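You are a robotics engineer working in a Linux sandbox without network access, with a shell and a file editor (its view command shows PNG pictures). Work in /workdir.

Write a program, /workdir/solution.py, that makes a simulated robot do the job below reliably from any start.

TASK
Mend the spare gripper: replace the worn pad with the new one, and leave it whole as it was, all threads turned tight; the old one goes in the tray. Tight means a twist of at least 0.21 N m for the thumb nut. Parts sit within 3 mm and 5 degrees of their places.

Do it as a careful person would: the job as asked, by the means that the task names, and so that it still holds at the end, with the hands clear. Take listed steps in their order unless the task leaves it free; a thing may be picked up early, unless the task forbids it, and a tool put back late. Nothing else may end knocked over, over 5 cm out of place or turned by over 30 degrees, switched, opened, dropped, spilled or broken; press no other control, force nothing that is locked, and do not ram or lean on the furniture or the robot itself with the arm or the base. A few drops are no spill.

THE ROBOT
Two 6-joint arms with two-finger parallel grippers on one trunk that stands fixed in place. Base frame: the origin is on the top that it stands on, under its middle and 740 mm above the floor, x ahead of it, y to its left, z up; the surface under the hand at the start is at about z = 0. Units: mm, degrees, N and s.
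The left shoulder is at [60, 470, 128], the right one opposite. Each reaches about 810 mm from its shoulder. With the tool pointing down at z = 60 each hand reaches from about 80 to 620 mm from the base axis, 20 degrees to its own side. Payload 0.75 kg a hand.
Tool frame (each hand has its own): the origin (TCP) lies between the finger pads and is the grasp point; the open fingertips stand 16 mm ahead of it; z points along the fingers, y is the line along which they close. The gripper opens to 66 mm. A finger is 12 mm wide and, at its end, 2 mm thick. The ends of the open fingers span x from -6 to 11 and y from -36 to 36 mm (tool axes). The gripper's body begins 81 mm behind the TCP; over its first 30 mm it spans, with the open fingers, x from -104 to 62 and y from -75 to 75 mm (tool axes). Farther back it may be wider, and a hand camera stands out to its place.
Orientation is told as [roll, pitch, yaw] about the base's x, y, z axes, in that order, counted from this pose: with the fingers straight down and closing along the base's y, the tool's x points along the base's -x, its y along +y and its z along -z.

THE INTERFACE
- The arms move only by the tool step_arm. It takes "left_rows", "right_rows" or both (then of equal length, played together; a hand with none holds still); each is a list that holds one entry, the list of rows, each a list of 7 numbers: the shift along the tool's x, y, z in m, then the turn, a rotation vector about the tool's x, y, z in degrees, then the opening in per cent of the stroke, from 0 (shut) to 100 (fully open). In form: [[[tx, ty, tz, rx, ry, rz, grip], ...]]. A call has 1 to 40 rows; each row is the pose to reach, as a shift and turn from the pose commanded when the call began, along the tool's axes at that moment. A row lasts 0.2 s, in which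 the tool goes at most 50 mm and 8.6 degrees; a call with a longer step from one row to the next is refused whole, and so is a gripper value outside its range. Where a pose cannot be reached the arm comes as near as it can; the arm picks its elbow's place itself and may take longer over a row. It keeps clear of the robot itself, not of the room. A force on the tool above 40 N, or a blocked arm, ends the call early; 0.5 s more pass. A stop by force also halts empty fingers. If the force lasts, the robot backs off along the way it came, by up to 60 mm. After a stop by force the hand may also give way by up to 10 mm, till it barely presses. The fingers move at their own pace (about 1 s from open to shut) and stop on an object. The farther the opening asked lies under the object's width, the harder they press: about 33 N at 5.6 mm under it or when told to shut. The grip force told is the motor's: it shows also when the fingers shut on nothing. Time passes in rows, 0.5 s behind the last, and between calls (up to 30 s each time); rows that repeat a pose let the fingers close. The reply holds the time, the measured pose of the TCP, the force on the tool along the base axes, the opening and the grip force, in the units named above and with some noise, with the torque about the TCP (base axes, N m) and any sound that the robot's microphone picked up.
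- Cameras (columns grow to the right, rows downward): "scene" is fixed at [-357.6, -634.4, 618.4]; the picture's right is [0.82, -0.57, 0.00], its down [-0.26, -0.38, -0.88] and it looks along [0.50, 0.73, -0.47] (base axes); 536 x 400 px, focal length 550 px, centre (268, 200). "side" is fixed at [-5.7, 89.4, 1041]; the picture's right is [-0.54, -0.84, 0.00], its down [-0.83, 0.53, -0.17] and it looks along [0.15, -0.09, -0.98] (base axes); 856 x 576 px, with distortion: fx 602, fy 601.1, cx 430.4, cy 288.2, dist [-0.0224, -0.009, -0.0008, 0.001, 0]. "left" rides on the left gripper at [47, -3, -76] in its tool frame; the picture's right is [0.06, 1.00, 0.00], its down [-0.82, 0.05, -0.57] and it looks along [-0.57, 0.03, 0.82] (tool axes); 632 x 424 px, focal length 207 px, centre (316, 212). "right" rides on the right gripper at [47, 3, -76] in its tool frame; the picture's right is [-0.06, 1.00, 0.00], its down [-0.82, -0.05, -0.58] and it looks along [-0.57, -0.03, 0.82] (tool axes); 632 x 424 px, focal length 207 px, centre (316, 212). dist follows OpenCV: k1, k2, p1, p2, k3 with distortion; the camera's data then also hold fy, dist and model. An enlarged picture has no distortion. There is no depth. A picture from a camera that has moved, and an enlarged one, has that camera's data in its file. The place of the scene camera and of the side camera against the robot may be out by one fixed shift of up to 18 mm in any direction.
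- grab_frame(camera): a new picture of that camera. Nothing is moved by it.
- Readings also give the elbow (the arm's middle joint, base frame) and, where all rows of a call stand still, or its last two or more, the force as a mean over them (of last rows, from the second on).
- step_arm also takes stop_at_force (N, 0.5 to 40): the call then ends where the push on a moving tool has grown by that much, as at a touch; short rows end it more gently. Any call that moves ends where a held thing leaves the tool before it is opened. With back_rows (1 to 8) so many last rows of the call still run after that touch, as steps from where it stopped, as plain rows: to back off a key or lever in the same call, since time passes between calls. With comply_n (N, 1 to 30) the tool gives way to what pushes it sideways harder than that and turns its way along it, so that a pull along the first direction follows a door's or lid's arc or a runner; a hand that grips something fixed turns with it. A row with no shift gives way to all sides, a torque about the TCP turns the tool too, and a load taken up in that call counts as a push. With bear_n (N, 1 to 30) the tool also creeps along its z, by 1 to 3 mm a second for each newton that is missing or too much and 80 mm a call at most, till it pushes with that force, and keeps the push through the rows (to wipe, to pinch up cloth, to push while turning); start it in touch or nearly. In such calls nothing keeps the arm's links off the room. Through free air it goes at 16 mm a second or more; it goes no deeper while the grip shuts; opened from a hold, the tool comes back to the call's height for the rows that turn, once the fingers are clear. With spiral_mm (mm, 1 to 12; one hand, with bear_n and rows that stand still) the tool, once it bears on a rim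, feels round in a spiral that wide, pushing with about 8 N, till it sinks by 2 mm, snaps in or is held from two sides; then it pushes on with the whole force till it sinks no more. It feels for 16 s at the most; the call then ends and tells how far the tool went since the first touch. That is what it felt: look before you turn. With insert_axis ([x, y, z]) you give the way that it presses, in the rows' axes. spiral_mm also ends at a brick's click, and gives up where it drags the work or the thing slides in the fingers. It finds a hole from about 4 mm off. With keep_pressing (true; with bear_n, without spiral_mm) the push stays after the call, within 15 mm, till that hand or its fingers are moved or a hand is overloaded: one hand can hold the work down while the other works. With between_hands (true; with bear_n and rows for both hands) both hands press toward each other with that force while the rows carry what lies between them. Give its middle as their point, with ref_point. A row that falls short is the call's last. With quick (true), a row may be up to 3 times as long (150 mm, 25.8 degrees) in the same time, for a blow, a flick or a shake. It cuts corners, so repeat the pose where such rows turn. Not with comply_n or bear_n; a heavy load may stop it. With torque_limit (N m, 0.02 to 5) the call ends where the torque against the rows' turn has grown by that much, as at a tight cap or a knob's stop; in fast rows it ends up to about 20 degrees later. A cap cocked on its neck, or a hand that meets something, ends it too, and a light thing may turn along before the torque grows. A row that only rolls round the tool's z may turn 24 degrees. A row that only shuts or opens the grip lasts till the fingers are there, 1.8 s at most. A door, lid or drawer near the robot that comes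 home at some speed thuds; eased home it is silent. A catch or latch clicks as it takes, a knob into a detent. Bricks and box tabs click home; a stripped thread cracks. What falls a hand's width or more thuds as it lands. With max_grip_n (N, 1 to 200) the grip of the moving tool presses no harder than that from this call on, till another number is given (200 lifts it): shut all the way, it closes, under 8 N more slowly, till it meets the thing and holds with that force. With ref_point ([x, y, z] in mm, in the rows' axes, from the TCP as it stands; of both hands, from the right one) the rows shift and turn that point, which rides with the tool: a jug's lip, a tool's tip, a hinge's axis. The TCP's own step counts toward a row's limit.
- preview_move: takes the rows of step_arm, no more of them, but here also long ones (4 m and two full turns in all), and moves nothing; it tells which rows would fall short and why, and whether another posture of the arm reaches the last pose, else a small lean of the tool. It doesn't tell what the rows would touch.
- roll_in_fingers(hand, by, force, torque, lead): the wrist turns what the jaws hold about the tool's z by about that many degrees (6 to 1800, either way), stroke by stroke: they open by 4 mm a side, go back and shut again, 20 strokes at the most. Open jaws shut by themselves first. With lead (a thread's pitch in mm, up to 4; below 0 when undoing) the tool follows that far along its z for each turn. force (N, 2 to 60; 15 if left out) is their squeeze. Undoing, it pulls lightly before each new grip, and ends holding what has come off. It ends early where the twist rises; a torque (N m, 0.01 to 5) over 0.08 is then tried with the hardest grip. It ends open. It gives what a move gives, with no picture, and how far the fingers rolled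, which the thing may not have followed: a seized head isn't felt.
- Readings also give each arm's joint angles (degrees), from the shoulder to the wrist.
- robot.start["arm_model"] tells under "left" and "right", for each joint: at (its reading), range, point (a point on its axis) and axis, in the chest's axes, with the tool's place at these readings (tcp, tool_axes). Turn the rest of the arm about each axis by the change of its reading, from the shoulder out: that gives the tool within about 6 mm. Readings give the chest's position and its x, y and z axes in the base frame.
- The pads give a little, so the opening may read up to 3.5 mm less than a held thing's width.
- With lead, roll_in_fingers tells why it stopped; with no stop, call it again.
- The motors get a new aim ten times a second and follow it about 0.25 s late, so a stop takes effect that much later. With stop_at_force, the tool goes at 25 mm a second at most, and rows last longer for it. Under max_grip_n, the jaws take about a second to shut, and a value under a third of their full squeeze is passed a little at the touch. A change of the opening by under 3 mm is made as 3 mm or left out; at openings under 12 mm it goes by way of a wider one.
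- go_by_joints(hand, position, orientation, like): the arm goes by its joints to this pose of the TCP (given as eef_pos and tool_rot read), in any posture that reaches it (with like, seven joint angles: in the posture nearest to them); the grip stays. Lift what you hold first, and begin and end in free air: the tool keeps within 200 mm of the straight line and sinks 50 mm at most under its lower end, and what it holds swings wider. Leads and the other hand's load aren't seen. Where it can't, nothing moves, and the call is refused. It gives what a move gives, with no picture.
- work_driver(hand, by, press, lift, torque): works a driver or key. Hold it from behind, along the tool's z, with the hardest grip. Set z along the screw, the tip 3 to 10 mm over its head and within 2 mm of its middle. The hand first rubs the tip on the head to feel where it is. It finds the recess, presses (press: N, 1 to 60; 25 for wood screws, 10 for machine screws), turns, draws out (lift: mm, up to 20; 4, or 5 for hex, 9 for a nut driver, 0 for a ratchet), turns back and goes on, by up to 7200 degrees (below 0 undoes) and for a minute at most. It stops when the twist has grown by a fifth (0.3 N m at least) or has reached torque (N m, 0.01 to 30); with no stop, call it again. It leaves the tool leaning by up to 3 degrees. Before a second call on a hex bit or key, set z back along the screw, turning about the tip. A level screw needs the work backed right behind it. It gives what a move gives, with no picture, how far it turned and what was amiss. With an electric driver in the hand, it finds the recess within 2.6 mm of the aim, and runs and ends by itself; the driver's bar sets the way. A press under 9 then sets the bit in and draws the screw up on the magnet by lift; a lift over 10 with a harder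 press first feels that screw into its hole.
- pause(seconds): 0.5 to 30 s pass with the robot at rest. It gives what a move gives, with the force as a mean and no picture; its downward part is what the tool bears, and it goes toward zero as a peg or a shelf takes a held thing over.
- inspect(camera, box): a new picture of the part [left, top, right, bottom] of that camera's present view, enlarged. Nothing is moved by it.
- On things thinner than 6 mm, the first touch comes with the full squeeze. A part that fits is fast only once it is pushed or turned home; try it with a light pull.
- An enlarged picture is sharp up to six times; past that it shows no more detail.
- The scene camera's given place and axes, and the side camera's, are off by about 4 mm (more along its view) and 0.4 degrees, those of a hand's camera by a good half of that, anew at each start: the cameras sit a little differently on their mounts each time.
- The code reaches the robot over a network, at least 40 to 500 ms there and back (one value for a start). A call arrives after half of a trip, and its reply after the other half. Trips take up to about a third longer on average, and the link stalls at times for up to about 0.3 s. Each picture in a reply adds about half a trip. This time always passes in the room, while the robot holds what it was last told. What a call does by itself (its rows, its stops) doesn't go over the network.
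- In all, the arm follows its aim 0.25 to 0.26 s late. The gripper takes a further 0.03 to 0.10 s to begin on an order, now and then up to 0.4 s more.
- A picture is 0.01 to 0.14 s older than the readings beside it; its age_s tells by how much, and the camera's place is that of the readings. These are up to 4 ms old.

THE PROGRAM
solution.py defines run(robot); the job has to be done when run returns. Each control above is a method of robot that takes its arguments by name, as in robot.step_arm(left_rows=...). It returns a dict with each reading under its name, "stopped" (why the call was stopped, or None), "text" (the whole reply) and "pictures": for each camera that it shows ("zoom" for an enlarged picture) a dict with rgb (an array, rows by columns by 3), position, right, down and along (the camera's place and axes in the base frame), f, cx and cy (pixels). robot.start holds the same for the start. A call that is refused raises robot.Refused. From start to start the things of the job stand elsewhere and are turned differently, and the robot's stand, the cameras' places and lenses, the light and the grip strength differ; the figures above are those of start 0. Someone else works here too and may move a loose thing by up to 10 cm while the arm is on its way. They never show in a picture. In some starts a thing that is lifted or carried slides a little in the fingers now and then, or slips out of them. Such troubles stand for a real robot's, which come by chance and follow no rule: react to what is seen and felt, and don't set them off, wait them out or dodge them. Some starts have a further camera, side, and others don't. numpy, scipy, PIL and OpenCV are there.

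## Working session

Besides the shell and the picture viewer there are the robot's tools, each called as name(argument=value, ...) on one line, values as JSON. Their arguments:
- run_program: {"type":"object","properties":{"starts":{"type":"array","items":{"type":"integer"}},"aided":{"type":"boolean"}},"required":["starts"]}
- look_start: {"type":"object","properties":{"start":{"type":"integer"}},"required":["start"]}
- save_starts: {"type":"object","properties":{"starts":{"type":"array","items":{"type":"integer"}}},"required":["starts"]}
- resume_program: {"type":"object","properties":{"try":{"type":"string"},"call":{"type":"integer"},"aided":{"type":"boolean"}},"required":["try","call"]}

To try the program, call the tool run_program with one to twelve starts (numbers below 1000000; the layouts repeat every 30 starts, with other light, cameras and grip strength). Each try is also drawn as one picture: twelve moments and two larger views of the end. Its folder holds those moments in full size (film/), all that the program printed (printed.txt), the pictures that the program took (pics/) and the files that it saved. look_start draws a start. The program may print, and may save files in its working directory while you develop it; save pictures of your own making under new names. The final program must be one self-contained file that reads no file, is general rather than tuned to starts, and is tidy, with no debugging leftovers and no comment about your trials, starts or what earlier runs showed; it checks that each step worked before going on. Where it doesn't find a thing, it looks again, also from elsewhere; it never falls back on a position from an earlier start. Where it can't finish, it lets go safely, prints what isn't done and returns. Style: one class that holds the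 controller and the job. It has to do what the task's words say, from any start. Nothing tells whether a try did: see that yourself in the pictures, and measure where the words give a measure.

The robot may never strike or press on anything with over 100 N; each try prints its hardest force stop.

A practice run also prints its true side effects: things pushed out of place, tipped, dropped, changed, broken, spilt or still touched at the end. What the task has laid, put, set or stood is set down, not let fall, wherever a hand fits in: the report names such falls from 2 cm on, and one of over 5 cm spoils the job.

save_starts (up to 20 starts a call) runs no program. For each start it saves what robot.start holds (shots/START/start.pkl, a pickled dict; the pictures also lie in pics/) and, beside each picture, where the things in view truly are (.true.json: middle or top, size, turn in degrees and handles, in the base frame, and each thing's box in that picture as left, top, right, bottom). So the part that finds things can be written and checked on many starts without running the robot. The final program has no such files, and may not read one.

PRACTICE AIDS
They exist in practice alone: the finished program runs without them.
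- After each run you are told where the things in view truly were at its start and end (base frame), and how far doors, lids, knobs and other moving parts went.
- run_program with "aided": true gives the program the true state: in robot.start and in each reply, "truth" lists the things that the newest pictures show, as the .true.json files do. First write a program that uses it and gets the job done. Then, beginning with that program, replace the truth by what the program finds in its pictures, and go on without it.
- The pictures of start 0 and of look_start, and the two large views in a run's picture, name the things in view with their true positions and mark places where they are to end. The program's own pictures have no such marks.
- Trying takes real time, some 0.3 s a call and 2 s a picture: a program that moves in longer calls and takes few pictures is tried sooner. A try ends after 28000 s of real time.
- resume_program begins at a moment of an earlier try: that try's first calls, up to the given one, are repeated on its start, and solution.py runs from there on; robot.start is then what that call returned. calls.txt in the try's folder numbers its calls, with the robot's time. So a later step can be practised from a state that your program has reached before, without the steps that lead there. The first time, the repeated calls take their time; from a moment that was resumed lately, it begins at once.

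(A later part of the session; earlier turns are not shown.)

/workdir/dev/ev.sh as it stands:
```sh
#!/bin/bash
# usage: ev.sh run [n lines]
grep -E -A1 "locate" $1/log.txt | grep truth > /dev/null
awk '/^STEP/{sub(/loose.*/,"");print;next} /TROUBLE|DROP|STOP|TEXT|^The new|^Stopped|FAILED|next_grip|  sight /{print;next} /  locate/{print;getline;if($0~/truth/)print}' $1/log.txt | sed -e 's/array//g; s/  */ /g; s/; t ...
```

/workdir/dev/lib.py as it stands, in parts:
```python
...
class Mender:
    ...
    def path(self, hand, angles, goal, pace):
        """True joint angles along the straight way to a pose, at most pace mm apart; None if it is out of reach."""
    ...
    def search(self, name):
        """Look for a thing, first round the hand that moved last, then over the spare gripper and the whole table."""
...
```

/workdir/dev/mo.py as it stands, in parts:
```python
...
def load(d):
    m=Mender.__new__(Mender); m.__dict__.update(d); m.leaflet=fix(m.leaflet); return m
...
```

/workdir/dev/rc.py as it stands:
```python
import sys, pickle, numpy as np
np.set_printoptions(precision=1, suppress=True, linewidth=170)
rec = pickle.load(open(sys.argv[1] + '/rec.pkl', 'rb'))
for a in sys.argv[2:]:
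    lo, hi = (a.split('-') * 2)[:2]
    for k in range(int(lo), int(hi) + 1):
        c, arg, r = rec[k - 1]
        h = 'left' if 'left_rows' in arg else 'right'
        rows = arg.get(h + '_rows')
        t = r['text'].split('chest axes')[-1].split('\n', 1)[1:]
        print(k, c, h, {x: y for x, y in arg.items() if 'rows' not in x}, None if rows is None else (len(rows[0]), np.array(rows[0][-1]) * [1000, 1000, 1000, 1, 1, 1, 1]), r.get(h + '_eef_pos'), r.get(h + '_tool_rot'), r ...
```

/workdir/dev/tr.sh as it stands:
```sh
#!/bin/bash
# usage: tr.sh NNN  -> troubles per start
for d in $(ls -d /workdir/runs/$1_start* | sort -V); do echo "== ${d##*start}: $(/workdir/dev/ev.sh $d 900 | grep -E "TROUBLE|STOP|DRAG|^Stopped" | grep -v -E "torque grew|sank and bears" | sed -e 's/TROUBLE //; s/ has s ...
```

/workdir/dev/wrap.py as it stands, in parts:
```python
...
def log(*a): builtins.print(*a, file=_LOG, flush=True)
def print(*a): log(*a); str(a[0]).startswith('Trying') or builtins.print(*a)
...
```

```bash
cd /workdir && sed -n '94,130p;276,300p' runs/026_start38/log.txt | cut -c1-200; grep -n "zero" runs/026_start38/log.txt | tail -4; ls runs/026_start38/cp_*
```

```text
STEP [] held {'right': 'worn pad'} loose {'tray': [68.0, -268.0, -0.0], 'new pad': [18.0, 313.0, 0.0], 'nut': [200.0, -220.0, 0.0], 'keeper': [200.0, -306.0, 0.0]} binned False
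  fit 33 share 0.35 moved [ 0.62 -1.67 -0.62  0.    0.    0.2 ] at [  57.95 -275.99   14.38] yaw 0.2 tilt 0.0
  fit refine 0.29
  sight right tray None
  note tray [  71.12 -276.9     0.  ] yaw 75.0 tilt 0.0
  fit 34 share 0.49 moved [ 0.21 -0.05 -0.43 -0.    0.    2.02] at [  56.3  -275.78   14.57] yaw 2.0 tilt 0.0
  fit refine 0.40
  sight right tray None
  note tray [  71.12 -276.93    0.  ] yaw 75.0 tilt 0.0
  fit 35 share 0.49 moved [ 0.46 -0.1  -0.74 -0.   -0.    2.17] at [  56.44 -275.38   14.26] yaw 2.2 tilt 0.0
  fit refine 0.40
  sight right tray None
TROUBLE 150 the tray is not to be seen
=== checkpoint t08 150 t 312.0 real 511
Trying again: the tray is not to be seen.
=== checkpoint s09 151 t 313.4 real 513
STEP [] held {'right': 'worn pad'} loose {'new pad': [18.0, 313.0, 0.0], 'nut': [200.0, -220.0, 0.0], 'keeper': [200.0, -306.0, 0.0]} binned False
  note tray [  70.84 -277.48    0.  ] yaw 75.0 tilt 0.0
  fit 36 share 0.49 moved [ 0.27 -0.06 -0.73 -0.01  0.    2.2 ] at [  56.44 -275.83   14.27] yaw 2.2 tilt 0.0
  fit refine 0.40
  sight right tray None
  note tray [  71.23 -278.7     0.  ] yaw 75.0 tilt 0.0
  fit 37 share 0.95 moved [  3.6    7.43  -0.72   0.09  -0.01 -12.92] at [  58.16 -267.67   14.28] yaw -12.9 tilt 0.1
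  fit refine 0.90
  sight right tray (array([  58.17, -267.65,   -0.72]), 'yaw 77.1 tilt 0.1')
     truth tray [56.0, -265.0, 15.0] -102.0 0 mine-true [ 2.16 -2.67 -0.72] yaw 89.1 tilt 0.1
  fit 38 share 0.93 moved [-0.35  0.03  0.24 -0.29  0.28  0.12] at [  56.36 -267.62   63.96] yaw 76.5 tilt 0.3
  held True worn pad [ 0.02 -0.02 31.85] tool z in part [ 0. -0. -1.] open 38.9
     truth worn pad [60.0, -266.0, 88.0] -13.0 1 mine-true [ 2.69 -3.    1.97] yaw -0.5 tilt 0.3
  sink 0 [0. 0. 0. 0. 0. 0.] over floor 12.0 F [0.2, -0.1, 4.1]
  lower 1 [-1.27 -0.56 -2.02 -0.07  0.13  0.35] F [0.2, -0.1, 4.1] None
  fit 39 share 0.97 moved [-0.09 -0.36  4.83 -0.01  0.02  2.17] at [  59.98 -268.09   19.83] yaw 2.2 tilt 0.0
  fit refine 0.94
  sight right tray (array([  59.97, -268.1 ,    4.83]), 'yaw 77.2 tilt 0.0')
     truth tray [56.0, -265.0, 15.0] -102.0 0 mine-true [ 3.98 -3.09  4.83] yaw 89.2 tilt 0.0
=== checkpoint s10 183 t 379.6 real 640
STEP [] held {} loose {'new pad': [18.0, 313.0, 0.0], 'nut': [200.0, -220.0, 0.0], 'keeper': [200.0, -306.0, 0.0], 'worn pad': [56.0, -267.0, 3.0], 'tray': [60.0, -268.0, 5.0]} binned True
  at_seat nut True
=== checkpoint s17 359 t 684.3 real 1105
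STEP ['new pad', 'keeper', 'nut'] held {} loose {'worn pad': [56.0, -267.0, 3.0], 'tray': [60.0, -268.0, 5.0]} binned True
  fit 77 share 0.95 moved [-0.06 -0.88  9.   -0.01  0.    2.34] at [  59.35 -262.91   24.  ] yaw 2.3 tilt 0.0
  fit refine 0.92
  sight right tray None
  note tray [  60.17 -261.8     0.  ] yaw 75.0 tilt 0.0
  fit 78 share 0.95 moved [ 0.01 -0.61  8.71 -0.01  0.01  2.4 ] at [  59.34 -263.31   23.71] yaw 2.4 tilt 0.0
  fit refine 0.92
  sight right tray None
  note tray [  60.16 -261.74    0.  ] yaw 75.0 tilt 0.0
  fit 79 share 0.96 moved [-0.15 -0.52  8.41  0.01  0.01  2.39] at [  59.1  -263.07   23.41] yaw 2.4 tilt 0.0
  fit refine 0.93
  sight right tray None
TROUBLE 372 the tray is not to be seen
=== checkpoint t17 372 t 697.2 real 1125
Trying again: the tray is not to be seen.
=== checkpoint s18 372 t 697.2 real 1125
STEP ['new pad', 'keeper', 'nut'] held {} loose {'worn pad': [56.0, -267.0, 3.0]} binned False
  note tray [  60.28 -261.86    0.  ] yaw 75.0 tilt 0.0
=== checkpoint s19 374 t 699.1 real 1128
STEP ['new pad', 'keeper', 'nut'] held {} loose {'worn pad': [56.0, -267.0, 3.0], 'tray': [60.0, -262.0, 0.0]} binned True
  fit 80 share 0.51 moved [-0.35  0.2   5.17  0.04  0.01  0.81] at [  59.1  -262.59   20.17] yaw 0.8 tilt 0.0
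  fit refine 0.48
  sight right tray None
203:  zero right [ 1.11  1.67 -1.22 -6.44  0.3  -1.88] rig [176.75 -78.67] -0.27
236:  zero right [ 1.13  1.69 -1.24 -6.49  0.33 -1.84] rig [176.74 -78.71] -0.27
249:  zero right [ 1.13  1.7  -1.26 -6.49  0.35 -1.86] rig [176.82 -78.75] -0.25
274:  zero right [ 1.13  1.72 -1.28 -6.51  0.35 -1.88] rig [176.98 -78.74] -0.23
runs/026_start38/cp_s01_0.pkl
runs/026_start38/cp_s02_17.pkl
runs/026_start38/cp_s03_33.pkl
runs/026_start38/cp_s04_83.pkl
runs/026_start38/cp_s05_96.pkl
runs/026_start38/cp_s06_104.pkl
runs/026_start38/cp_s07_116.pkl
runs/026_start38/cp_s08_125.pkl
runs/026_start38/cp_s09_151.pkl
runs/026_start38/cp_s10_183.pkl
runs/026_start38/cp_s11_197.pkl
runs/026_start38/cp_s12_233.pkl
runs/026_start38/cp_s13_246.pkl
runs/026_start38/cp_s14_276.pkl
runs/026_start38/cp_s15_284.pkl
runs/026_start38/cp_s16_310.pkl
runs/026_start38/cp_s17_359.pkl
runs/026_start38/cp_s18_372.pkl
runs/026_start38/cp_s19_374.pkl
runs/026_start38/cp_s20_387.pkl
runs/026_start38/cp_s21_389.pkl
runs/026_start38/cp_s22_402.pkl
runs/026_start38/cp_s23_404.pkl
runs/026_start38/cp_s24_417.pkl
runs/026_start38/cp_s25_419.pkl
runs/026_start38/cp_s26_432.pkl
runs/026_start38/cp_s27_434.pkl
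runs/026_start38/cp_s28_447.pkl
runs/026_start38/cp_s29_449.pkl
runs/026_start38/cp_t08_150.pkl
runs/026_start38/cp_t17_372.pkl
runs/026_start38/cp_t19_387.pkl
runs/026_start38/cp_t21_402.pkl
runs/026_start38/cp_t23_417.pkl
runs/026_start38/cp_t25_432.pkl
runs/026_start38/cp_t27_447.pkl
```

```bash
cd /workdir && grep -n -E "settle|sink|lower|TROUBLE|STOP|STEP|held|TEXT" runs/026_start41/log.txt | sed -n 20,70p | cut -c1-200; echo; grep -h "settle" runs/02[56]_start*/log.txt | awk '{print $2}' | sort -n | uniq -c
```

```text
77:  sink 3 [-0.27 -0.14 -2.46 -0.5   0.21 -0.  ] over floor 9.5 F [-1.0, -1.4, 4.8]
78:  lower 4 [-0.4  -0.65  0.54  0.61 -0.09 -0.05] F [-1.0, -1.4, 4.8] None
80:STEP ['worn pad'] held {} loose {'tray': [330.0, -238.0, 0.0], 'new pad': [130.0, 186.0, 0.0], 'nut': [220.0, -160.0, 0.0], 'keeper': [180.0, -226.0, 0.0]} binned False
84:  settle 0 [ 0.16  0.52  0.46  0.03  0.07 -0.26]
93:  held True worn pad [-0.16 -1.5  27.94] tool z in part [-0.01 -0.01 -1.  ] open 39.0
96:STEP [] held {'right': 'worn pad'} loose {'tray': [330.0, -238.0, 0.0], 'new pad': [130.0, 186.0, 0.0], 'nut': [220.0, -160.0, 0.0], 'keeper': [180.0, -226.0, 0.0]} binned False
102:  held True worn pad [-0.15 -1.45 27.95] tool z in part [-0.01 -0.01 -1.  ] open 39.0
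104:  sink 6 [ 0.09  0.34 -5.09 -0.2   0.3   0.01] over floor 6.7 F [-0.5, -1.5, 5.1]
105:  lower 7 [ 0.01 -0.13  3.34  0.07 -0.45  0.08] F [-0.5, -1.5, 5.1] None
111:STEP [] held {} loose {'new pad': [130.0, 186.0, 0.0], 'nut': [220.0, -160.0, 0.0], 'keeper': [180.0, -226.0, 0.0], 'worn pad': [327.0, -235.0, 7.0], 'tray': [329.0, -235.0, 2.0]} binned True
130:  settle 0 [-0.53 -0.19  0.6  -0.21  0.21 -0.15]
132:  held True new pad [ 0.12  1.29 30.93] tool z in part [-0.  0. -1.] open 39.0
135:STEP [] held {'left': 'new pad'} loose {'nut': [220.0, -160.0, 0.0], 'keeper': [180.0, -226.0, 0.0], 'worn pad': [327.0, -235.0, 7.0], 'tray': [329.0, -235.0, 2.0]} binned True
140:  held True new pad [ 0.12  1.31 30.79] tool z in part [ 0.  0. -1.] open 39.0
142:  settle 8 [ -1.39   1.65 -10.64   0.64   0.42   0.06]
143:  sink 20 [  2.11  -3.98 -15.54   0.4    0.21   0.04] over floor 2.9 F [2.3, -2.2, 8.0]
144:TROUBLE 169 the new pad does not go down to its seat
148:STEP [] held {'left': 'new pad'} loose {'nut': [220.0, -160.0, 0.0], 'keeper': [180.0, -226.0, 0.0], 'worn pad': [327.0, -235.0, 7.0], 'tray': [329.0, -235.0, 2.0]} binned True
153:  held True new pad [ 0.15  1.31 30.84] tool z in part [ 0.    0.01 -1.  ] open 39.0
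155:  settle 8 [ 0.85 -2.57  3.76 -0.56 -0.25 -0.29]
156:  sink 8 [ 0.01 -0.95 -0.11  0.1   0.1  -0.03] over floor 4.4 F [-1.1, 1.7, 9.1]
157:  STOP 193 stopped in row 5 (left hand): it sank and bears again, or is held from two sides; the commanded pose is now the measured one [-0.1, 1.1, -0.5]
158:  sink 9 [ 0.08 -0.1   0.01 -0.    0.1  -0.  ] over floor 10.4 F [-0.1, -0.6, 8.7]
159:  lower 10 [ 0.2   0.65 -0.35  0.17 -0.07  0.02] F [-0.1, -0.6, 8.7] None
166:STEP ['new pad'] held {} loose {'nut': [220.0, -160.0, 0.0], 'keeper': [180.0, -226.0, 0.0], 'worn pad': [327.0, -235.0, 7.0], 'tray': [329.0, -235.0, 2.0]} binned True
177:  settle 2 [-0.38  0.38 -1.17 -0.04  0.38  0.24]
180:  held True keeper [-0.09  5.61  4.86] tool z in part [ 0.    0.02 -1.  ] open 35.2
183:STEP ['new pad'] held {'right': 'keeper'} loose {'nut': [220.0, -160.0, 0.0], 'worn pad': [327.0, -235.0, 7.0], 'tray': [329.0, -235.0, 2.0]} binned True
189:  held True keeper [-0.15  5.66  4.75] tool z in part [ 0.    0.02 -1.  ] open 35.2
191:  settle 1 [-0.37  0.19  1.29  0.28  0.32  0.37]
192:  sink 8 [-0.7   0.73 -6.81 -0.5   0.6  -0.11] over floor -0.2 F [-0.7, -0.9, -0.2]
193:  sink 9 [-0.06  0.99 -1.03 -0.    0.2  -0.  ] over floor 9.3 F [-2.2, -3.0, 8.9]
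194:  lower 10 [ 0.34 -1.62  0.71 -0.1  -0.37 -0.07] F [-2.2, -3.0, 8.9] None
201:STEP ['new pad', 'keeper'] held {} loose {'nut': [220.0, -160.0, 0.0], 'worn pad': [327.0, -235.0, 7.0], 'tray': [329.0, -235.0, 2.0]} binned True
221:  settle 0 [ 0.18 -0.74 -0.81 -0.38  0.16  0.05]
231:  held True nut [-0.21 -3.8   8.01] tool z in part [ 0.03  0.04 -1.  ] open 28.2
234:STEP ['new pad', 'keeper'] held {'right': 'nut'} loose {'worn pad': [327.0, -235.0, 7.0], 'tray': [329.0, -235.0, 2.0]} binned True
240:  held True nut [3.49 1.43 7.95] tool z in part [-0.05  0.01 -1.  ] open 28.2
242:  settle 3 [-0.07 -0.26  0.3  -0.09 -0.23 -0.24]
243:  sink 11 [-0.18 -0.34 -5.4  -0.44  0.23  0.03] over floor 4.3 F [-3.1, -3.3, 6.8]
247:STEP ['new pad', 'keeper', 'nut'] held {} loose {'worn pad': [327.0, -235.0, 7.0], 'tray': [329.0, -235.0, 2.0]} binned True
251:  settle 0 [-0.33 -0.09  1.09  0.05  0.1  -0.  ]
253:  settle 2 [-0.18  1.09  0.82  0.29 -0.11 -0.1 ]
255:  settle 2 [-0.53  1.06  0.03  0.19  0.06 -0.11]
257:  settle 0 [-0.8   0.28  0.32  0.23 -0.03  0.  ]
259:  settle 0 [-1.33  0.08  0.27  0.28  0.1  -0.  ]
261:  settle 0 [-1.01  0.42  0.26  0.4   0.04  0.  ]
263:  settle 0 [-0.56  0.76 -0.14  0.49 -0.14  0.  ]
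264:  STOP 317 stopped in row 8 (right hand): the torque grew by the amount asked; the commanded pose is now the measured one [-0.1, 0.4, 2.0]
266:  settle 0 [-0.08  0.56 -0.13  0.35 -0.16 -0.  ]
278:STEP ['new pad', 'keeper', 'nut'] held {} loose {'worn pad': [327.0, -235.0, 7.0], 'tray': [329.0, -235.0, 2.0]} binned True

    206 0
    113 1
     61 2
     33 3
     31 4
     12 5
      6 6
      4 7
     24 8
```

```bash
cd /workdir && grep -H -B3 -A2 "settle 8" runs/02[56]_start*/log.txt | grep -E "settle 8|held|TROUBLE" | cut -c6-150; python dev/rc.py runs/026_start41 138-172 | cut -c1-230
```

```text
025_start1/log.txt-  held True nut [ 3.92  2.04 10.44] tool z in part [-0.03 -0.01 -1.  ] open 28.8
025_start1/log.txt:  settle 8 [0.36 0.53 0.41 0.31 0.   0.19]
025_start14/log.txt:  settle 8 [-0.45  0.24  1.16  0.33  0.19 -0.05]
025_start14/log.txt-  held True new pad [ 0.12 -0.11 31.81] tool z in part [-0.  0. -1.] open 39.0
025_start14/log.txt:  settle 8 [ 0.25  0.59  0.07 -0.17 -0.18 -0.25]
025_start15/log.txt:  settle 8 [ 0.43 -1.14 -1.76 -0.43  0.03  0.  ]
025_start24/log.txt-  held True new pad [ 0.08  0.17 34.92] tool z in part [-0.   -0.03 -1.  ] open 38.9
025_start24/log.txt:  settle 8 [-0.08 -0.78 -2.91 -0.07  0.01  0.28]
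025_start26/log.txt-  held True new pad [ 0.08 -1.06 33.07] tool z in part [ 0.01  0.01 -1.  ] open 38.9
025_start26/log.txt:  settle 8 [-1.01  1.18 -1.56  0.25  0.16 -0.05]
025_start27/log.txt-  held True new pad [ 0.06  0.63 34.98] tool z in part [ 0.   -0.05 -1.  ] open 39.0
025_start27/log.txt:  settle 8 [-0.21 -0.46 -1.36 -0.36  0.3   0.14]
025_start27/log.txt-  STOP 175 stopped in row 5 (left hand): it sank and bears again, or is held from two sides; the commanded pose is now the me
025_start28/log.txt-  held True new pad [ 0.04 -1.89 31.79] tool z in part [-0.01 -0.48 -0.88] open 38.9
025_start28/log.txt:  settle 8 [ 0.17 -0.06 -1.77  0.03  0.12 -0.07]
025_start29/log.txt:  settle 8 [-0.64  0.7  -2.21 -0.38 -0.56  0.27]
026_start30/log.txt:  settle 8 [-0.67 -0.3  -2.57 -0.21  0.05  0.01]
026_start30/log.txt-  held True new pad [ 0.08 -3.09 32.72] tool z in part [-0.   -0.49 -0.87] open 38.9
026_start30/log.txt:  settle 8 [-1.89  0.6  -0.04  0.45 -0.08 -0.35]
026_start30/log.txt-  STOP 178 stopped in row 5 (left hand): it sank and bears again, or is held from two sides; the commanded pose is now the me
026_start34/log.txt-  held True keeper [0.11 5.66 3.07] tool z in part [ 0.   -0.02 -1.  ] open 35.3
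026_start34/log.txt:  settle 8 [-1.12  0.06 -1.25  0.14  0.43  0.01]
026_start34/log.txt-  STOP 215 stopped in row 5 (right hand): it sank and bears again, or is held from two sides; the commanded pose is now the m
026_start34/log.txt-  held True nut [2.93 1.64 9.3 ] tool z in part [ 0.02  0.01 -1.  ] open 28.1
026_start34/log.txt:  settle 8 [-0.03 -0.07  1.74 -0.08  0.12 -0.04]
026_start35/log.txt:  settle 8 [ 0.04  0.26  0.03 -0.14 -0.52 -0.2 ]
026_start35/log.txt-  held True new pad [-0.32 -2.14 32.27] tool z in part [ 0.01 -0.51 -0.86] open 39.1
026_start35/log.txt:  settle 8 [ 0.47 -0.58  3.2  -0.48 -0.87  0.2 ]
026_start35/log.txt-  STOP 165 stopped in row 5 (left hand): it sank and bears again, or is held from two sides; the commanded pose is now the me
026_start36/log.txt:  settle 8 [-0.28  0.53  0.09  0.15 -0.61 -0.2 ]
026_start36/log.txt-  held True new pad [ 0.07 -0.03 31.44] tool z in part [-0.01  0.   -1.  ] open 39.0
026_start36/log.txt-  held True new pad [ 0.15  0.1  36.41] tool z in part [-0.01 -0.02 -1.  ] open 39.0
026_start36/log.txt:  settle 8 [ 0.11 -0.52  3.24 -0.16 -0.05 -0.42]
026_start36/log.txt:  settle 8 [-0.78 -0.16 -1.25  0.46  0.1  -0.02]
026_start36/log.txt-  held True keeper [-0.08  6.41  5.59] tool z in part [ 0.01  0.03 -1.  ] open 35.2
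026_start36/log.txt:  settle 8 [-1.1  -0.31 -1.17  0.31  0.39 -0.22]
026_start36/log.txt-  STOP 220 stopped in row 5 (right hand): it sank and bears again, or is held from two sides; the commanded pose is now the m
026_start37/log.txt-  held True keeper [0.02 6.99 3.17] tool z in part [-0.    0.26 -0.97] open 35.3
026_start37/log.txt:  settle 8 [-0.01 -0.23 -0.45  0.02 -0.1  -0.16]
026_start38/log.txt-  held True new pad [ 0.09  0.44 32.47] tool z in part [ 0.   -0.01 -1.  ] open 38.9
026_start38/log.txt:  settle 8 [ 0.34  0.21 -0.55 -0.06 -0.41  0.1 ]
026_start38/log.txt-  STOP 224 stopped in row 5 (left hand): it sank and bears again, or is held from two sides; the commanded pose is now the me
026_start39/log.txt-  held True keeper [0.02 4.85 4.54] tool z in part [-0.    0.04 -1.  ] open 35.4
026_start39/log.txt:  settle 8 [ 0.19  0.31 -0.7  -0.22  0.07 -0.53]
026_start41/log.txt-  held True new pad [ 0.12  1.31 30.79] tool z in part [ 0.  0. -1.] open 39.0
026_start41/log.txt:  settle 8 [ -1.39   1.65 -10.64   0.64   0.42   0.06]
026_start41/log.txt-TROUBLE 169 the new pad does not go down to its seat
026_start41/log.txt-  held True new pad [ 0.15  1.31 30.84] tool z in part [ 0.    0.01 -1.  ] open 39.0
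026_start41/log.txt:  settle 8 [ 0.85 -2.57  3.76 -0.56 -0.25 -0.29]
026_start41/log.txt-  STOP 193 stopped in row 5 (left hand): it sank and bears again, or is held from two sides; the commanded pose is now the me
138 inspect right {'camera': 'left', 'box': [146, 0, 508, 243]} None None None None None None 
139 inspect right {'camera': 'left', 'box': [197, 82, 437, 243]} None None None None None None 
140 step_arm left {} (7, array([-1.1,  5. ,  5.9,  1. , -0.5,  0.4,  0. ])) [324.2, -22.2, 133.0] [-1.4, -2.3, 88.9] [3.3, -4.5, 3.0] 39.0 None 
141 step_arm left {} (4, array([-1.1, -1.5, -1.2, -0.1,  0.2,  0.1,  0. ])) [323.9, -21.5, 132.9] [-1.4, -2.5, 88.9] [2.2, -3.9, -0.1] 39.0 None 
142 step_arm left {} (2, array([-0.1, -0.1, -1.4,  0.2,  0.2,  0. ,  0. ])) [323.4, -20.6, 133.3] [-1.2, -2.8, 88.9] [2.1, -2.1, -0.1] 39.0 None 
143 step_arm left {} (2, array([ 0.1, -0.1, -1.4,  0.1,  0.3,  0. ,  0. ])) [323.7, -20.8, 133.3] [-1.3, -2.7, 88.9] [1.5, -4.2, -0.8] 39.0 None 
144 step_arm left {} (4, array([ 0.5,  0.5, -1.4, -0.1,  0.4,  0.1,  0. ])) [324.1, -21.3, 132.4] [-1.5, -2.4, 88.9] [3.3, -5.8, 0.2] 39.0 None 
145 step_arm left {} (4, array([-2.4,  1.6, -2.2, -0.3, -0.4, -0. ,  0. ])) [322.1, -18.4, 134.3] [-1.0, -3.1, 88.9] [1.1, -3.0, -1.1] 39.0 None 
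146 step_arm left {} (2, array([ 1.2, -1.5, -1.9,  0.6,  0.6, -0. ,  0. ])) [323.2, -20.9, 137.7] [-1.5, -2.1, 88.9] [2.3, -6.0, -0.1] 39.0 None 
147 step_arm left {} (4, array([ 1.5, -0.4,  3. , -0.2, -0.2, -0. ,  0. ])) [323.5, -20.6, 141.3] [-1.7, -2.0, 89.0] [-0.7, 1.4, -0.7] 39.0 None 
148 step_arm left {} (4, array([ 0.8,  0.1, -3.6,  0.1,  0.4, -0. ,  0. ])) [324.0, -21.6, 148.4] [-2.0, -1.5, 89.0] [-2.0, 4.7, -1.7] 39.0 None 
149 step_arm left {'stop_at_force': 15} (1, array([ 2. , -2.3, -5.9,  0.7,  0.7, -0.1,  0. ])) [325.1, -23.2, 154.1] [-2.4, -0.8, 89.0] [-2.5, 4.1, -1.6] 39.0 None 
150 step_arm left {'stop_at_force': 15} (1, array([ 0.1,  0. ,  1.3, -0.1, -0.1,  0. ,  0. ])) [325.1, -23.3, 154.2] [-2.4, -0.8, 89.0] [-1.7, 3.5, -2.5] 39.0 None 
151 step_arm left {'stop_at_force': 15} (1, array([ 0.1,  0. ,  1.3, -0.1, -0.1,  0. ,  0. ])) [325.9, -24.9, 153.5] [-2.7, -0.4, 89.0] [0.7, -1.4, -0.5] 39.0 None 
152 step_arm left {'stop_at_force': 15} (1, array([ 0.1,  0. ,  1.3, -0.1, -0.1,  0. ,  0. ])) [325.7, -24.8, 149.9] [-2.5, -0.7, 89.0] [-0.9, 1.4, -1.2] 39.0 None 
153 step_arm left {'stop_at_force': 15} (1, array([ 0.1,  0. ,  1.3, -0.1, -0.1,  0. ,  0. ])) [324.8, -24.2, 150.1] [-2.1, -1.1, 89.0] [-2.5, 5.3, -1.8] 39.0 None 
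154 step_arm left {'stop_at_force': 15} (1, array([ 0.1,  0. ,  1.3, -0.1, -0.1,  0. ,  0. ])) [325.2, -24.9, 150.2] [-2.3, -0.8, 89.0] [0.0, 0.1, -0.4] 39.0 None 
155 step_arm left {'stop_at_force': 15} (1, array([ 0.1,  0. ,  1.3, -0.1, -0.1,  0. ,  0. ])) [325.9, -26.0, 150.2] [-2.4, -0.5, 89.0] [-0.4, -0.3, -0.5] 39.0 None 
156 step_arm left {'stop_at_force': 15} (1, array([ 0.1,  0. ,  1.3, -0.1, -0.1,  0. ,  0. ])) [325.7, -25.8, 146.2] [-2.3, -0.8, 89.0] [0.2, -0.5, -0.6] 39.0 None 
157 step_arm left {'stop_at_force': 15} (1, array([ 0.1,  0. ,  1.3, -0.1, -0.1,  0. ,  0. ])) [325.8, -25.0, 146.3] [-2.3, -1.1, 89.0] [-0.4, 1.6, -0.3] 39.0 None 
158 step_arm left {'stop_at_force': 15} (1, array([ 0.1,  0. ,  1.3, -0.1, -0.1,  0. ,  0. ])) [325.4, -25.0, 145.1] [-2.1, -1.2, 89.0] [-1.9, 3.6, -2.1] 39.0 None 
159 step_arm left {'stop_at_force': 15} (1, array([ 0.1,  0. ,  1.3, -0.1, -0.1,  0. ,  0. ])) [325.4, -25.1, 143.0] [-2.0, -1.4, 89.0] [-1.5, 3.4, -1.4] 39.0 None 
160 step_arm left {'stop_at_force': 15} (1, array([ 0.1,  0. ,  1.3, -0.1, -0.1,  0. ,  0. ])) [325.6, -24.2, 140.2] [-1.8, -2.0, 89.0] [-2.8, 5.0, -2.0] 39.0 None 
161 step_arm left {'stop_at_force': 15} (1, array([ 0.1,  0. ,  1.3, -0.1, -0.1,  0. ,  0. ])) [325.6, -24.2, 140.3] [-1.8, -2.0, 89.0] [-0.4, 3.2, -0.5] 39.0 None 
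162 step_arm left {'stop_at_force': 15} (1, array([ 0.1,  0. ,  1.3, -0.1, -0.1,  0. ,  0. ])) [325.6, -24.6, 139.9] [-1.8, -2.0, 89.0] [-2.0, 2.2, -0.7] 39.0 None 
163 step_arm left {'stop_at_force': 15} (1, array([ 0.1,  0. ,  1.3, -0.1, -0.1,  0. ,  0. ])) [326.0, -25.5, 139.9] [-1.9, -1.7, 89.0] [-0.4, 1.9, -0.5] 39.0 None 
164 step_arm left {'stop_at_force': 15} (1, array([ 0.1,  0. ,  1.3, -0.1, -0.1,  0. ,  0. ])) [326.3, -26.2, 137.6] [-2.0, -1.6, 89.0] [0.4, -1.4, -0.1] 39.0 None 
165 step_arm left {'stop_at_force': 15} (1, array([ 0.1,  0. ,  1.3, -0.1, -0.1,  0. ,  0. ])) [325.8, -24.7, 133.7] [-1.5, -2.6, 89.0] [-2.0, 3.8, -0.9] 39.0 None 
166 step_arm left {'stop_at_force': 15} (1, array([ 0.1,  0. ,  1.3, -0.1, -0.1,  0. ,  0. ])) [326.2, -25.8, 133.0] [-1.7, -2.2, 89.0] [0.7, -1.8, 4.6] 39.0 None 
167 step_arm left {'stop_at_force': 15} (1, array([ 0.1,  0. ,  1.3, -0.1, -0.1,  0. ,  0. ])) [326.2, -26.0, 133.0] [-1.7, -2.2, 89.0] [0.7, -0.4, 4.2] 39.0 None 
168 step_arm left {'stop_at_force': 15} (1, array([ 0.1,  0. ,  1.3, -0.1, -0.1,  0. ,  0. ])) [326.1, -25.7, 132.9] [-1.8, -1.9, 89.0] [2.3, -2.2, 8.0] 39.0 None 
169 step_arm left {'bear_n': 8, 'spiral_mm': 3, 'insert_axis': [-0.0021101608532394004, 0.005135207027834107, 0.999984588316217]} (5, array([0., 0., 0., 0., 0., 0., 0.])) [322.8, -22.0, 132.7] [-2.2, -1.2, 89.3] [0.3, 0.8, 6.2] 39
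170 step_arm left {} (2, array([0., 0., 0., 0., 0., 0., 0.])) [322.5, -21.5, 132.7] [-2.1, -1.3, 89.1] [0.4, 1.0, 5.6] 39.0 None 
171 step_arm left {} (13, array([ -1.3,  -2.2, -60.1,   3.3,   6.2,  -0.1,   0. ])) [320.3, -22.0, 169.3] [-3.9, 2.0, 89.1] [1.5, -2.1, -0.3] 39.0 None 
172 step_arm left {} (3, array([-4.6,  2.3, 50.3, -4.1, -6.9,  0.4,  0. ])) [318.9, -21.6, 133.5] [-0.7, -3.5, 88.8] [-2.5, 5.1, -0.9] 39.0 None 
```

```bash
cd /workdir && cat dev/rc.py; python - <<'E'
import pickle, numpy as np
np.set_printoptions(precision=2,suppress=True,linewidth=200)
rec=pickle.load(open('runs/026_start41/rec.pkl','rb'))
for i in list(range(134,168))+list(range(171,186)):
    c,a,r=rec[i]
    if c=='step_arm': print(i+1, r['time'], np.array(r['left_joint angles'])[[0,1,3,4,5,6]], r['left_eef_pos'], r['left_wrist_force'])
import sys; sys.path.insert(0,'dev')
for f in ('cp_s11','cp_s10','cp_s09','cp_t10','cp_t11'):
    import glob
    for g in glob.glob('runs/026_start41/%s*'%f):
        d=pickle.load(open(g,'rb')); print(g, d['lead']['left'], d['zero']['left'])
E
```

```text
import sys, pickle, numpy as np
np.set_printoptions(precision=1, suppress=True, linewidth=170)
rec = pickle.load(open(sys.argv[1] + '/rec.pkl', 'rb'))
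for a in sys.argv[2:]:
    lo, hi = (a.split('-') * 2)[:2]
    for k in range(int(lo), int(hi) + 1):
        c, arg, r = rec[k - 1]
        h = 'left' if 'left_rows' in arg else 'right'
        rows = arg.get(h + '_rows')
        t = r['text'].split('chest axes')[-1].split('\n', 1)[1:]
        print(k, c, h, {x: y for x, y in arg.items() if 'rows' not in x}, None if rows is None else (len(rows[0]), np.array(rows[0][-1]) * [1000, 1000, 1000, 1, 1, 1, 1]), r.get(h + '_eef_pos'), r.get(h + '_tool_rot'), r.get(h + '_wrist_force'), r.get(h + '_opening'), r['stopped'], t[0].strip()[:200] if t else '')
136 271.8 [ 62.4  55.6  14.5  -1.7 110.2 150.6] [324.9, -25.6, 150.9] [-0.2, 0.8, 0.4]
140 276.9 [ 62.6  50.4  28.3  -2.4 102.6 150.9] [324.2, -22.2, 133.0] [3.3, -4.5, 3.0]
141 278.4 [ 62.6  50.3  28.4  -2.4 102.8 150.9] [323.9, -21.5, 132.9] [2.2, -3.9, -0.1]
142 279.7 [ 62.6  50.3  28.3  -2.4 103.1 150.9] [323.4, -20.6, 133.3] [2.1, -2.1, -0.1]
143 280.9 [ 62.6  50.3  28.4  -2.5 103.  150.9] [323.7, -20.8, 133.3] [1.5, -4.2, -0.8]
144 282.4 [ 62.6  49.9  29.2  -2.5 102.2 151. ] [324.1, -21.3, 132.4] [3.3, -5.8, 0.2]
145 283.9 [ 62.6  49.8  29.1  -2.4 103.3 151. ] [322.1, -18.4, 134.3] [1.1, -3.0, -1.1]
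146 285.1 [ 62.6  49.5  29.   -2.3 102.6 151. ] [323.2, -20.9, 137.7] [2.3, -6.0, -0.1]
147 286.6 [ 62.6  49.7  27.9  -2.5 103.3 151. ] [323.5, -20.6, 141.3] [-0.7, 1.4, -0.7]
148 288.2 [ 62.6  50.   25.8  -2.5 104.4 150.9] [324.0, -21.6, 148.4] [-2.0, 4.7, -1.7]
149 289.2 [ 62.6  50.6  23.7  -2.6 105.2 150.9] [325.1, -23.2, 154.1] [-2.5, 4.1, -1.6]
150 290.2 [ 62.6  50.6  23.7  -2.6 105.2 150.9] [325.1, -23.3, 154.2] [-1.7, 3.5, -2.5]
151 291.3 [ 62.6  50.3  24.4  -2.6 104.3 150.9] [325.9, -24.9, 153.5] [0.7, -1.4, -0.5]
152 292.3 [ 62.6  50.3  25.1  -2.6 104.  150.9] [325.7, -24.8, 149.9] [-0.9, 1.4, -1.2]
153 293.3 [ 62.7  51.4  22.9  -2.4 105.6 150.9] [324.8, -24.2, 150.1] [-2.5, 5.3, -1.8]
154 294.2 [ 62.7  51.2  23.3  -2.4 105.1 150.9] [325.2, -24.9, 150.2] [0.0, 0.1, -0.4]
155 295.2 [ 62.6  51.2  23.4  -2.4 104.7 150.9] [325.9, -26.0, 150.2] [-0.4, -0.3, -0.5]
156 296.2 [ 62.6  51.   24.5  -2.4 104.1 150.9] [325.7, -25.8, 146.2] [0.2, -0.5, -0.6]
157 297.1 [ 62.6  51.1  24.3  -2.6 104.4 150.9] [325.8, -25.0, 146.3] [-0.4, 1.6, -0.3]
158 298.1 [ 62.7  51.3  24.1  -2.5 104.6 150.9] [325.4, -25.0, 145.1] [-1.9, 3.6, -2.1]
159 299.0 [ 62.6  51.5  24.1  -2.5 104.6 150.9] [325.4, -25.1, 143.0] [-1.5, 3.4, -1.4]
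160 300.0 [ 62.6  52.3  23.1  -2.6 105.5 150.9] [325.6, -24.2, 140.2] [-2.8, 5.0, -2.0]
161 300.9 [ 62.7  52.3  23.1  -2.6 105.5 150.9] [325.6, -24.2, 140.3] [-0.4, 3.2, -0.5]
162 301.8 [ 62.7  52.4  23.1  -2.6 105.4 150.9] [325.6, -24.6, 139.9] [-2.0, 2.2, -0.7]
163 302.8 [ 62.7  52.3  23.2  -2.6 105.1 150.9] [326.0, -25.5, 139.9] [-0.4, 1.9, -0.5]
164 303.7 [ 62.7  52.1  24.   -2.6 104.2 150.9] [326.3, -26.2, 137.6] [0.4, -1.4, -0.1]
165 304.8 [ 62.7  53.3  22.4  -2.6 105.8 150.9] [325.8, -24.7, 133.7] [-2.0, 3.8, -0.9]
166 305.7 [ 62.7  53.   23.2  -2.6 104.9 150.9] [326.2, -25.8, 133.0] [0.7, -1.8, 4.6]
167 306.7 [ 62.7  53.   23.2  -2.6 104.9 150.9] [326.2, -26.0, 133.0] [0.7, -0.4, 4.2]
168 307.7 [ 62.7  52.   25.2  -2.5 103.6 151. ] [326.1, -25.7, 132.9] [2.3, -2.2, 8.0]
172 331.9 [ 63.   51.6  25.9  -2.3 105.2 151.2] [318.9, -21.6, 133.5] [-2.5, 5.1, -0.9]
176 336.4 [ 63.   49.8  29.4  -2.5 103.5 151.1] [318.4, -18.8, 133.5] [1.0, -6.8, 5.7]
177 338.2 [ 62.7  50.7  28.2  -2.7 103.1 151.1] [323.8, -21.0, 130.7] [-4.1, 3.6, 1.2]
178 339.7 [ 62.8  50.6  29.2  -2.8 102.3 151.1] [323.2, -21.2, 125.8] [2.6, -6.4, -5.8]
179 341.3 [ 62.5  49.7  29.   -2.5 103.2 151.2] [323.6, -18.3, 135.8] [-0.9, 0.6, -0.8]
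180 342.8 [ 62.5  49.5  29.8  -2.5 102.8 151.2] [323.3, -17.5, 133.3] [0.7, 0.8, 1.1]
181 344.4 [ 62.8  50.7  27.7  -2.8 104.2 151.3] [322.3, -18.8, 133.7] [-2.2, 6.0, 0.4]
182 346.0 [ 62.7  49.5  29.9  -2.5 103.1 151.3] [321.1, -17.4, 133.5] [3.5, -5.5, 2.5]
183 347.6 [ 62.7  49.3  30.3  -2.8 102.3 151.3] [323.1, -18.5, 133.3] [-0.5, -1.2, -0.1]
184 349.1 [ 62.7  49.4  30.1  -2.7 102.7 151.3] [322.7, -17.8, 133.3] [-2.0, 5.5, -1.7]
185 350.0 [ 62.7  49.4  30.1  -2.6 102.6 151.3] [322.4, -18.1, 133.2] [0.0, 1.3, 0.7]
186 351.0 [ 62.7  49.4  30.2  -2.6 102.5 151.3] [322.4, -18.1, 133.2] [0.0, 0.5, 3.4]
runs/026_start41/cp_s11_207.pkl [[-0.34 -0.61 -1.03 -0.18  0.05 -0.26]
 [ 0.34  1.01  0.63  0.19  0.35  0.3 ]] [-1.19 -0.17 -0.06  2.44 -1.    1.26]
runs/026_start41/cp_s10_171.pkl [[-0.23 -1.24 -0.91 -0.23 -0.09 -0.26]
 [ 0.23  0.84  1.31  0.23  0.02  0.26]] [-1.16 -0.1   0.    2.34 -0.95  1.32]
runs/026_start41/cp_s09_135.pkl [[-0.08 -0.35 -0.98  0.11  0.05 -0.21]
 [ 0.25  0.41  0.43  0.42  0.23  0.09]] [-0.75 -0.13 -0.2   1.65 -0.9   1.13]
```

```bash
cd /workdir && python - <<'E'
import pickle, numpy as np, glob, re
np.set_printoptions(precision=2,suppress=True,linewidth=200)
rows=[]
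for d in sorted(glob.glob('runs/02[2-6]_start*')):
    try: rec=pickle.load(open(d+'/rec.pkl','rb'))
    except Exception: continue
    L=open(d+'/log.txt').read().split('=== checkpoint s')
    for seg in L[1:]:
        n0=int(seg.split()[1]); m=re.search(r"held \{'(\w+)': '([\w ]+)'\}",seg)
        s=re.search(r"settle (\d+) \[(.*?)\]",seg)
        if not m or not s or m.group(2)=='worn pad': continue
        h=m.group(1)
        k=next((i for i in range(n0,len(rec)) if rec[i][1].get('stop_at_force')),None)
        if k is None: continue
        q=rec[k-1][2][h+'_joint angles']; e=np.array(s.group(2).split(),float)
        rows.append((q[3],h,m.group(2),int(s.group(1)),np.hypot(*e[:2]),e[2],'sank and' in seg, 'TROUBLE' in seg and re.search('TROUBLE \d+ (.*)',seg).group(1), d[5:], rec[k-1][2][h+'_tool_rot']))
for r in sorted(rows,key=lambda r:r[0]):
    if r[0]<60 or r[6] or r[7] or r[3]==8: print('%.0f'%r[0],r[1],r[2],r[3],'%.2f %.2f'%r[4:6],*r[6:])
print(len(rows), sum(r[6] for r in rows))
E
```

```text
26 left new pad 8 2.16 -10.64 False the new pad does not go down to its seat 026_start41 [-2.0, -1.5, 89.0]
30 left new pad 8 2.71 3.76 True False 026_start41 [-1.3, -3.2, 89.3]
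43 right new pad 2 0.38 -0.13 False False 023_start2 [-0.6, 3.9, 88.7]
44 right new pad 3 0.05 -0.39 False False 026_start32 [-0.2, 3.7, 88.8]
45 left new pad 8 1.55 -1.56 False False 025_start26 [2.3, 0.4, 88.4]
46 left new pad 4 0.18 -0.54 True False 023_start25 [-0.7, -14.7, -87.7]
49 left new pad 8 0.51 -1.36 True False 025_start27 [0.5, 0.8, 94.1]
50 left new pad 6 0.27 1.24 True False 026_start33 [-1.9, 13.9, 90.3]
50 left new pad 8 0.18 -1.77 False the left hand has no clear way to [ 282. -150.  160.] 025_start28 [-2.8, 25.2, 84.0]
52 left new pad 6 0.39 0.82 False False 026_start34 [-4.0, 15.9, 87.5]
53 left new pad 8 0.73 -4.72 False False 023_start23 [4.3, 0.2, 87.5]
56 left new pad 8 0.75 3.20 True False 026_start35 [1.5, 30.5, 91.6]
57 left new pad 4 0.28 1.28 False False 026_start40 [2.1, 0.9, 87.9]
57 left new pad 7 0.34 -0.51 False False 026_start37 [5.0, 14.2, 90.8]
62 left new pad 8 0.40 -0.55 True False 026_start38 [3.5, 1.4, 88.9]
63 left new pad 8 0.53 3.24 False False 026_start36 [2.8, 0.2, 92.6]
68 right new pad 8 0.78 -2.91 False False 025_start24 [-4.7, -0.4, -94.5]
73 left new pad 8 0.64 0.07 False False 025_start14 [-1.6, -1.2, 87.3]
83 right new pad 4 0.22 -0.48 True False 026_start39 [-4.6, 1.0, -93.6]
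87 right nut 8 1.13 -1.12 False False 023_start23 [0.6, 0.8, -141.3]
92 right keeper 8 1.14 -1.17 True False 026_start36 [-0.8, -2.4, 88.7]
92 right nut 8 0.64 0.41 False False 025_start1 [0.7, -1.7, -152.0]
95 right keeper 3 0.22 -1.01 False the keeper does not go down to its seat 025_start1 [-0.2, -2.0, 88.8]
95 right keeper 8 1.12 -1.25 True False 026_start34 [-0.1, 1.6, -92.3]
96 right keeper 8 0.36 -0.70 False False 026_start39 [4.4, -3.9, 86.5]
96 right nut 8 0.08 1.74 False False 026_start34 [-2.3, 1.4, -152.2]
104 right keeper 8 1.74 0.97 False False 023_start25 [-0.8, -12.4, 90.6]
104 left new pad 8 1.98 -0.04 True False 026_start30 [0.9, 30.8, 91.8]
110 right keeper 8 0.23 -0.45 False False 026_start37 [-1.4, -12.9, 94.7]
70 10<stdin>:16: SyntaxWarning: invalid escape sequence '\d'
```

```bash
cd /workdir && grep -n -B14 -A8 "no clear way" runs/025_start28/log.txt | cut -c1-190; for r in 024 025 026; do dev/tr.sh $r; done 2>&1 | cut -c1-250
```

```text
139-  fit 52 share 0.93 moved [ 0.08 -0.15  0.05  0.04 -0.04  0.03] at [ 275.77 -178.74    3.  ] yaw -1.3 tilt 0.7
140-  zero left [-0.08 -0.69  0.94  2.68 -3.05  3.59] rig [ 271.8  -180.06] -0.75
141-  fit 53 share 0.98 moved [ 0.01  0.05 -0.02  0.03 -0.1  -0.02] at [ 267.83 -125.49   90.51] yaw 0.1 tilt 0.8
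142-  held True new pad [ 0.04 -1.89 31.79] tool z in part [-0.01 -0.48 -0.88] open 38.9
143-     truth new pad [265.0, -130.0, 116.0] -89.0 1 mine-true [ 2.99 -2.3   0.43] yaw -0.9 tilt 0.8
144-  settle 8 [ 0.17 -0.06 -1.77  0.03  0.12 -0.07]
145-  sink 13 [ 0.95 -0.34 -7.07  0.49 -0.14  0.05] over floor 2.8 F [-1.0, 2.7, 0.8]
146-  sink 0 [0. 0. 0. 0. 0. 0.] over floor 10.6 F [-5.1, 3.1, 7.4]
147-  lower 1 [-0.35  0.73 -0.56  0.05 -0.2  -0.57] F [-5.1, 3.1, 7.4] None
148-  fit 54 share 0.73 moved [ 0.01 -0.21 -0.37  0.04  0.03  0.07] at [ 271.8 -180.2   -0.4] yaw -0.7 tilt 0.1
149-  fit 55 share 0.72 moved [ 0.06  0.37  0.16 -0.26  0.07  0.05] at [ 271.78 -180.24   -0.09] yaw -0.6 tilt 0.2
150-  zero left [-0.04 -0.72  0.92  2.58 -2.93  3.62] rig [ 271.6  -179.62] -0.72
151-  fit 56 share 0.43 moved [ 0.03  0.01 -0.3  -0.15  0.39 -0.11] at [ 272.24 -129.6    61.57] yaw -0.8 tilt 0.5
152-  at_seat new pad False
153:TROUBLE 164 the left hand has no clear way to [ 282. -150.  160.]
154-=== checkpoint t09 164 t 310.1 real 406
155:Trying again: the left hand has no clear way to [ 282. -150.  160.].
156-=== checkpoint s10 167 t 320.9 real 412
157-STEP ['new pad'] held {} loose {'nut': [140.0, -240.0, 0.0], 'keeper': [74.0, -280.0, 0.0], 'worn pad': [236.0, -362.0, 4.0], 'tray': [238.0, -355.0, 4.0]} binned True
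158-  next_grip keeper right GRIP 0s yaw 90 tilt 0 None
159-  fit 57 share 0.97 moved [ 3.18 -4.18 -2.11 -0.11  0.49 -0.06] at [  83.18 -284.18    2.89] yaw -0.1 tilt 0.5
160-  holes keeper 0.80 0.05 tilt 0 
161-  fit refine 0.90
162-  fit 58 share 0.77 moved [ 1.07 -0.12 -1.6   0.    0.01 -0.2 ] at [  83.62 -284.16    3.4 ] yaw -0.2 tilt 0.0
163-  holes keeper 0.05 0.68 tilt 0 FLIP
grep: /workdir/runs/024_start25/log.txt: No such file or directory
awk: fatal: cannot open file `/workdir/runs/024_start25/log.txt' for reading: No such file or directory
grep: /workdir/runs/024_start25/log.txt: No such file or directory
== 25:  
== 1: 70 nut SLIP;100 nut SLIP;210 new pad SLIP;298 keeper does not go down to its seat;drag nut right;367 nut SLIP; 
== 14:  
== 15: 96 keeper SLIP;152 new pad SLIP; 
== 24:  
== 26:  
== 27: 242 nut SLIP; 
== 28: 164 left hand has no clear way to [ 282. -150. 160.]; 1
== 29: 120 worn pad SLIP; 
== 30:  
== 31: 72 nut SLIP;138 tray is not to be seen; 
== 32:  STOP 168 force [-0.2, -0.2, 1.9];168 fingers met something on their way to the keeper; 
== 33:  
== 34:  
== 35:  
== 36:  
== 37:  
== 38: 150 tray is not to be seen;372 tray is not to be seen;387 tray is not to be seen;402 tray is not to be seen;417 tray is not to be seen;432 tray is not to be seen;447 tray is not to be seen; 
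== 39:  
== 40:  
== 41: 169 new pad does not go down to its seat; 
```

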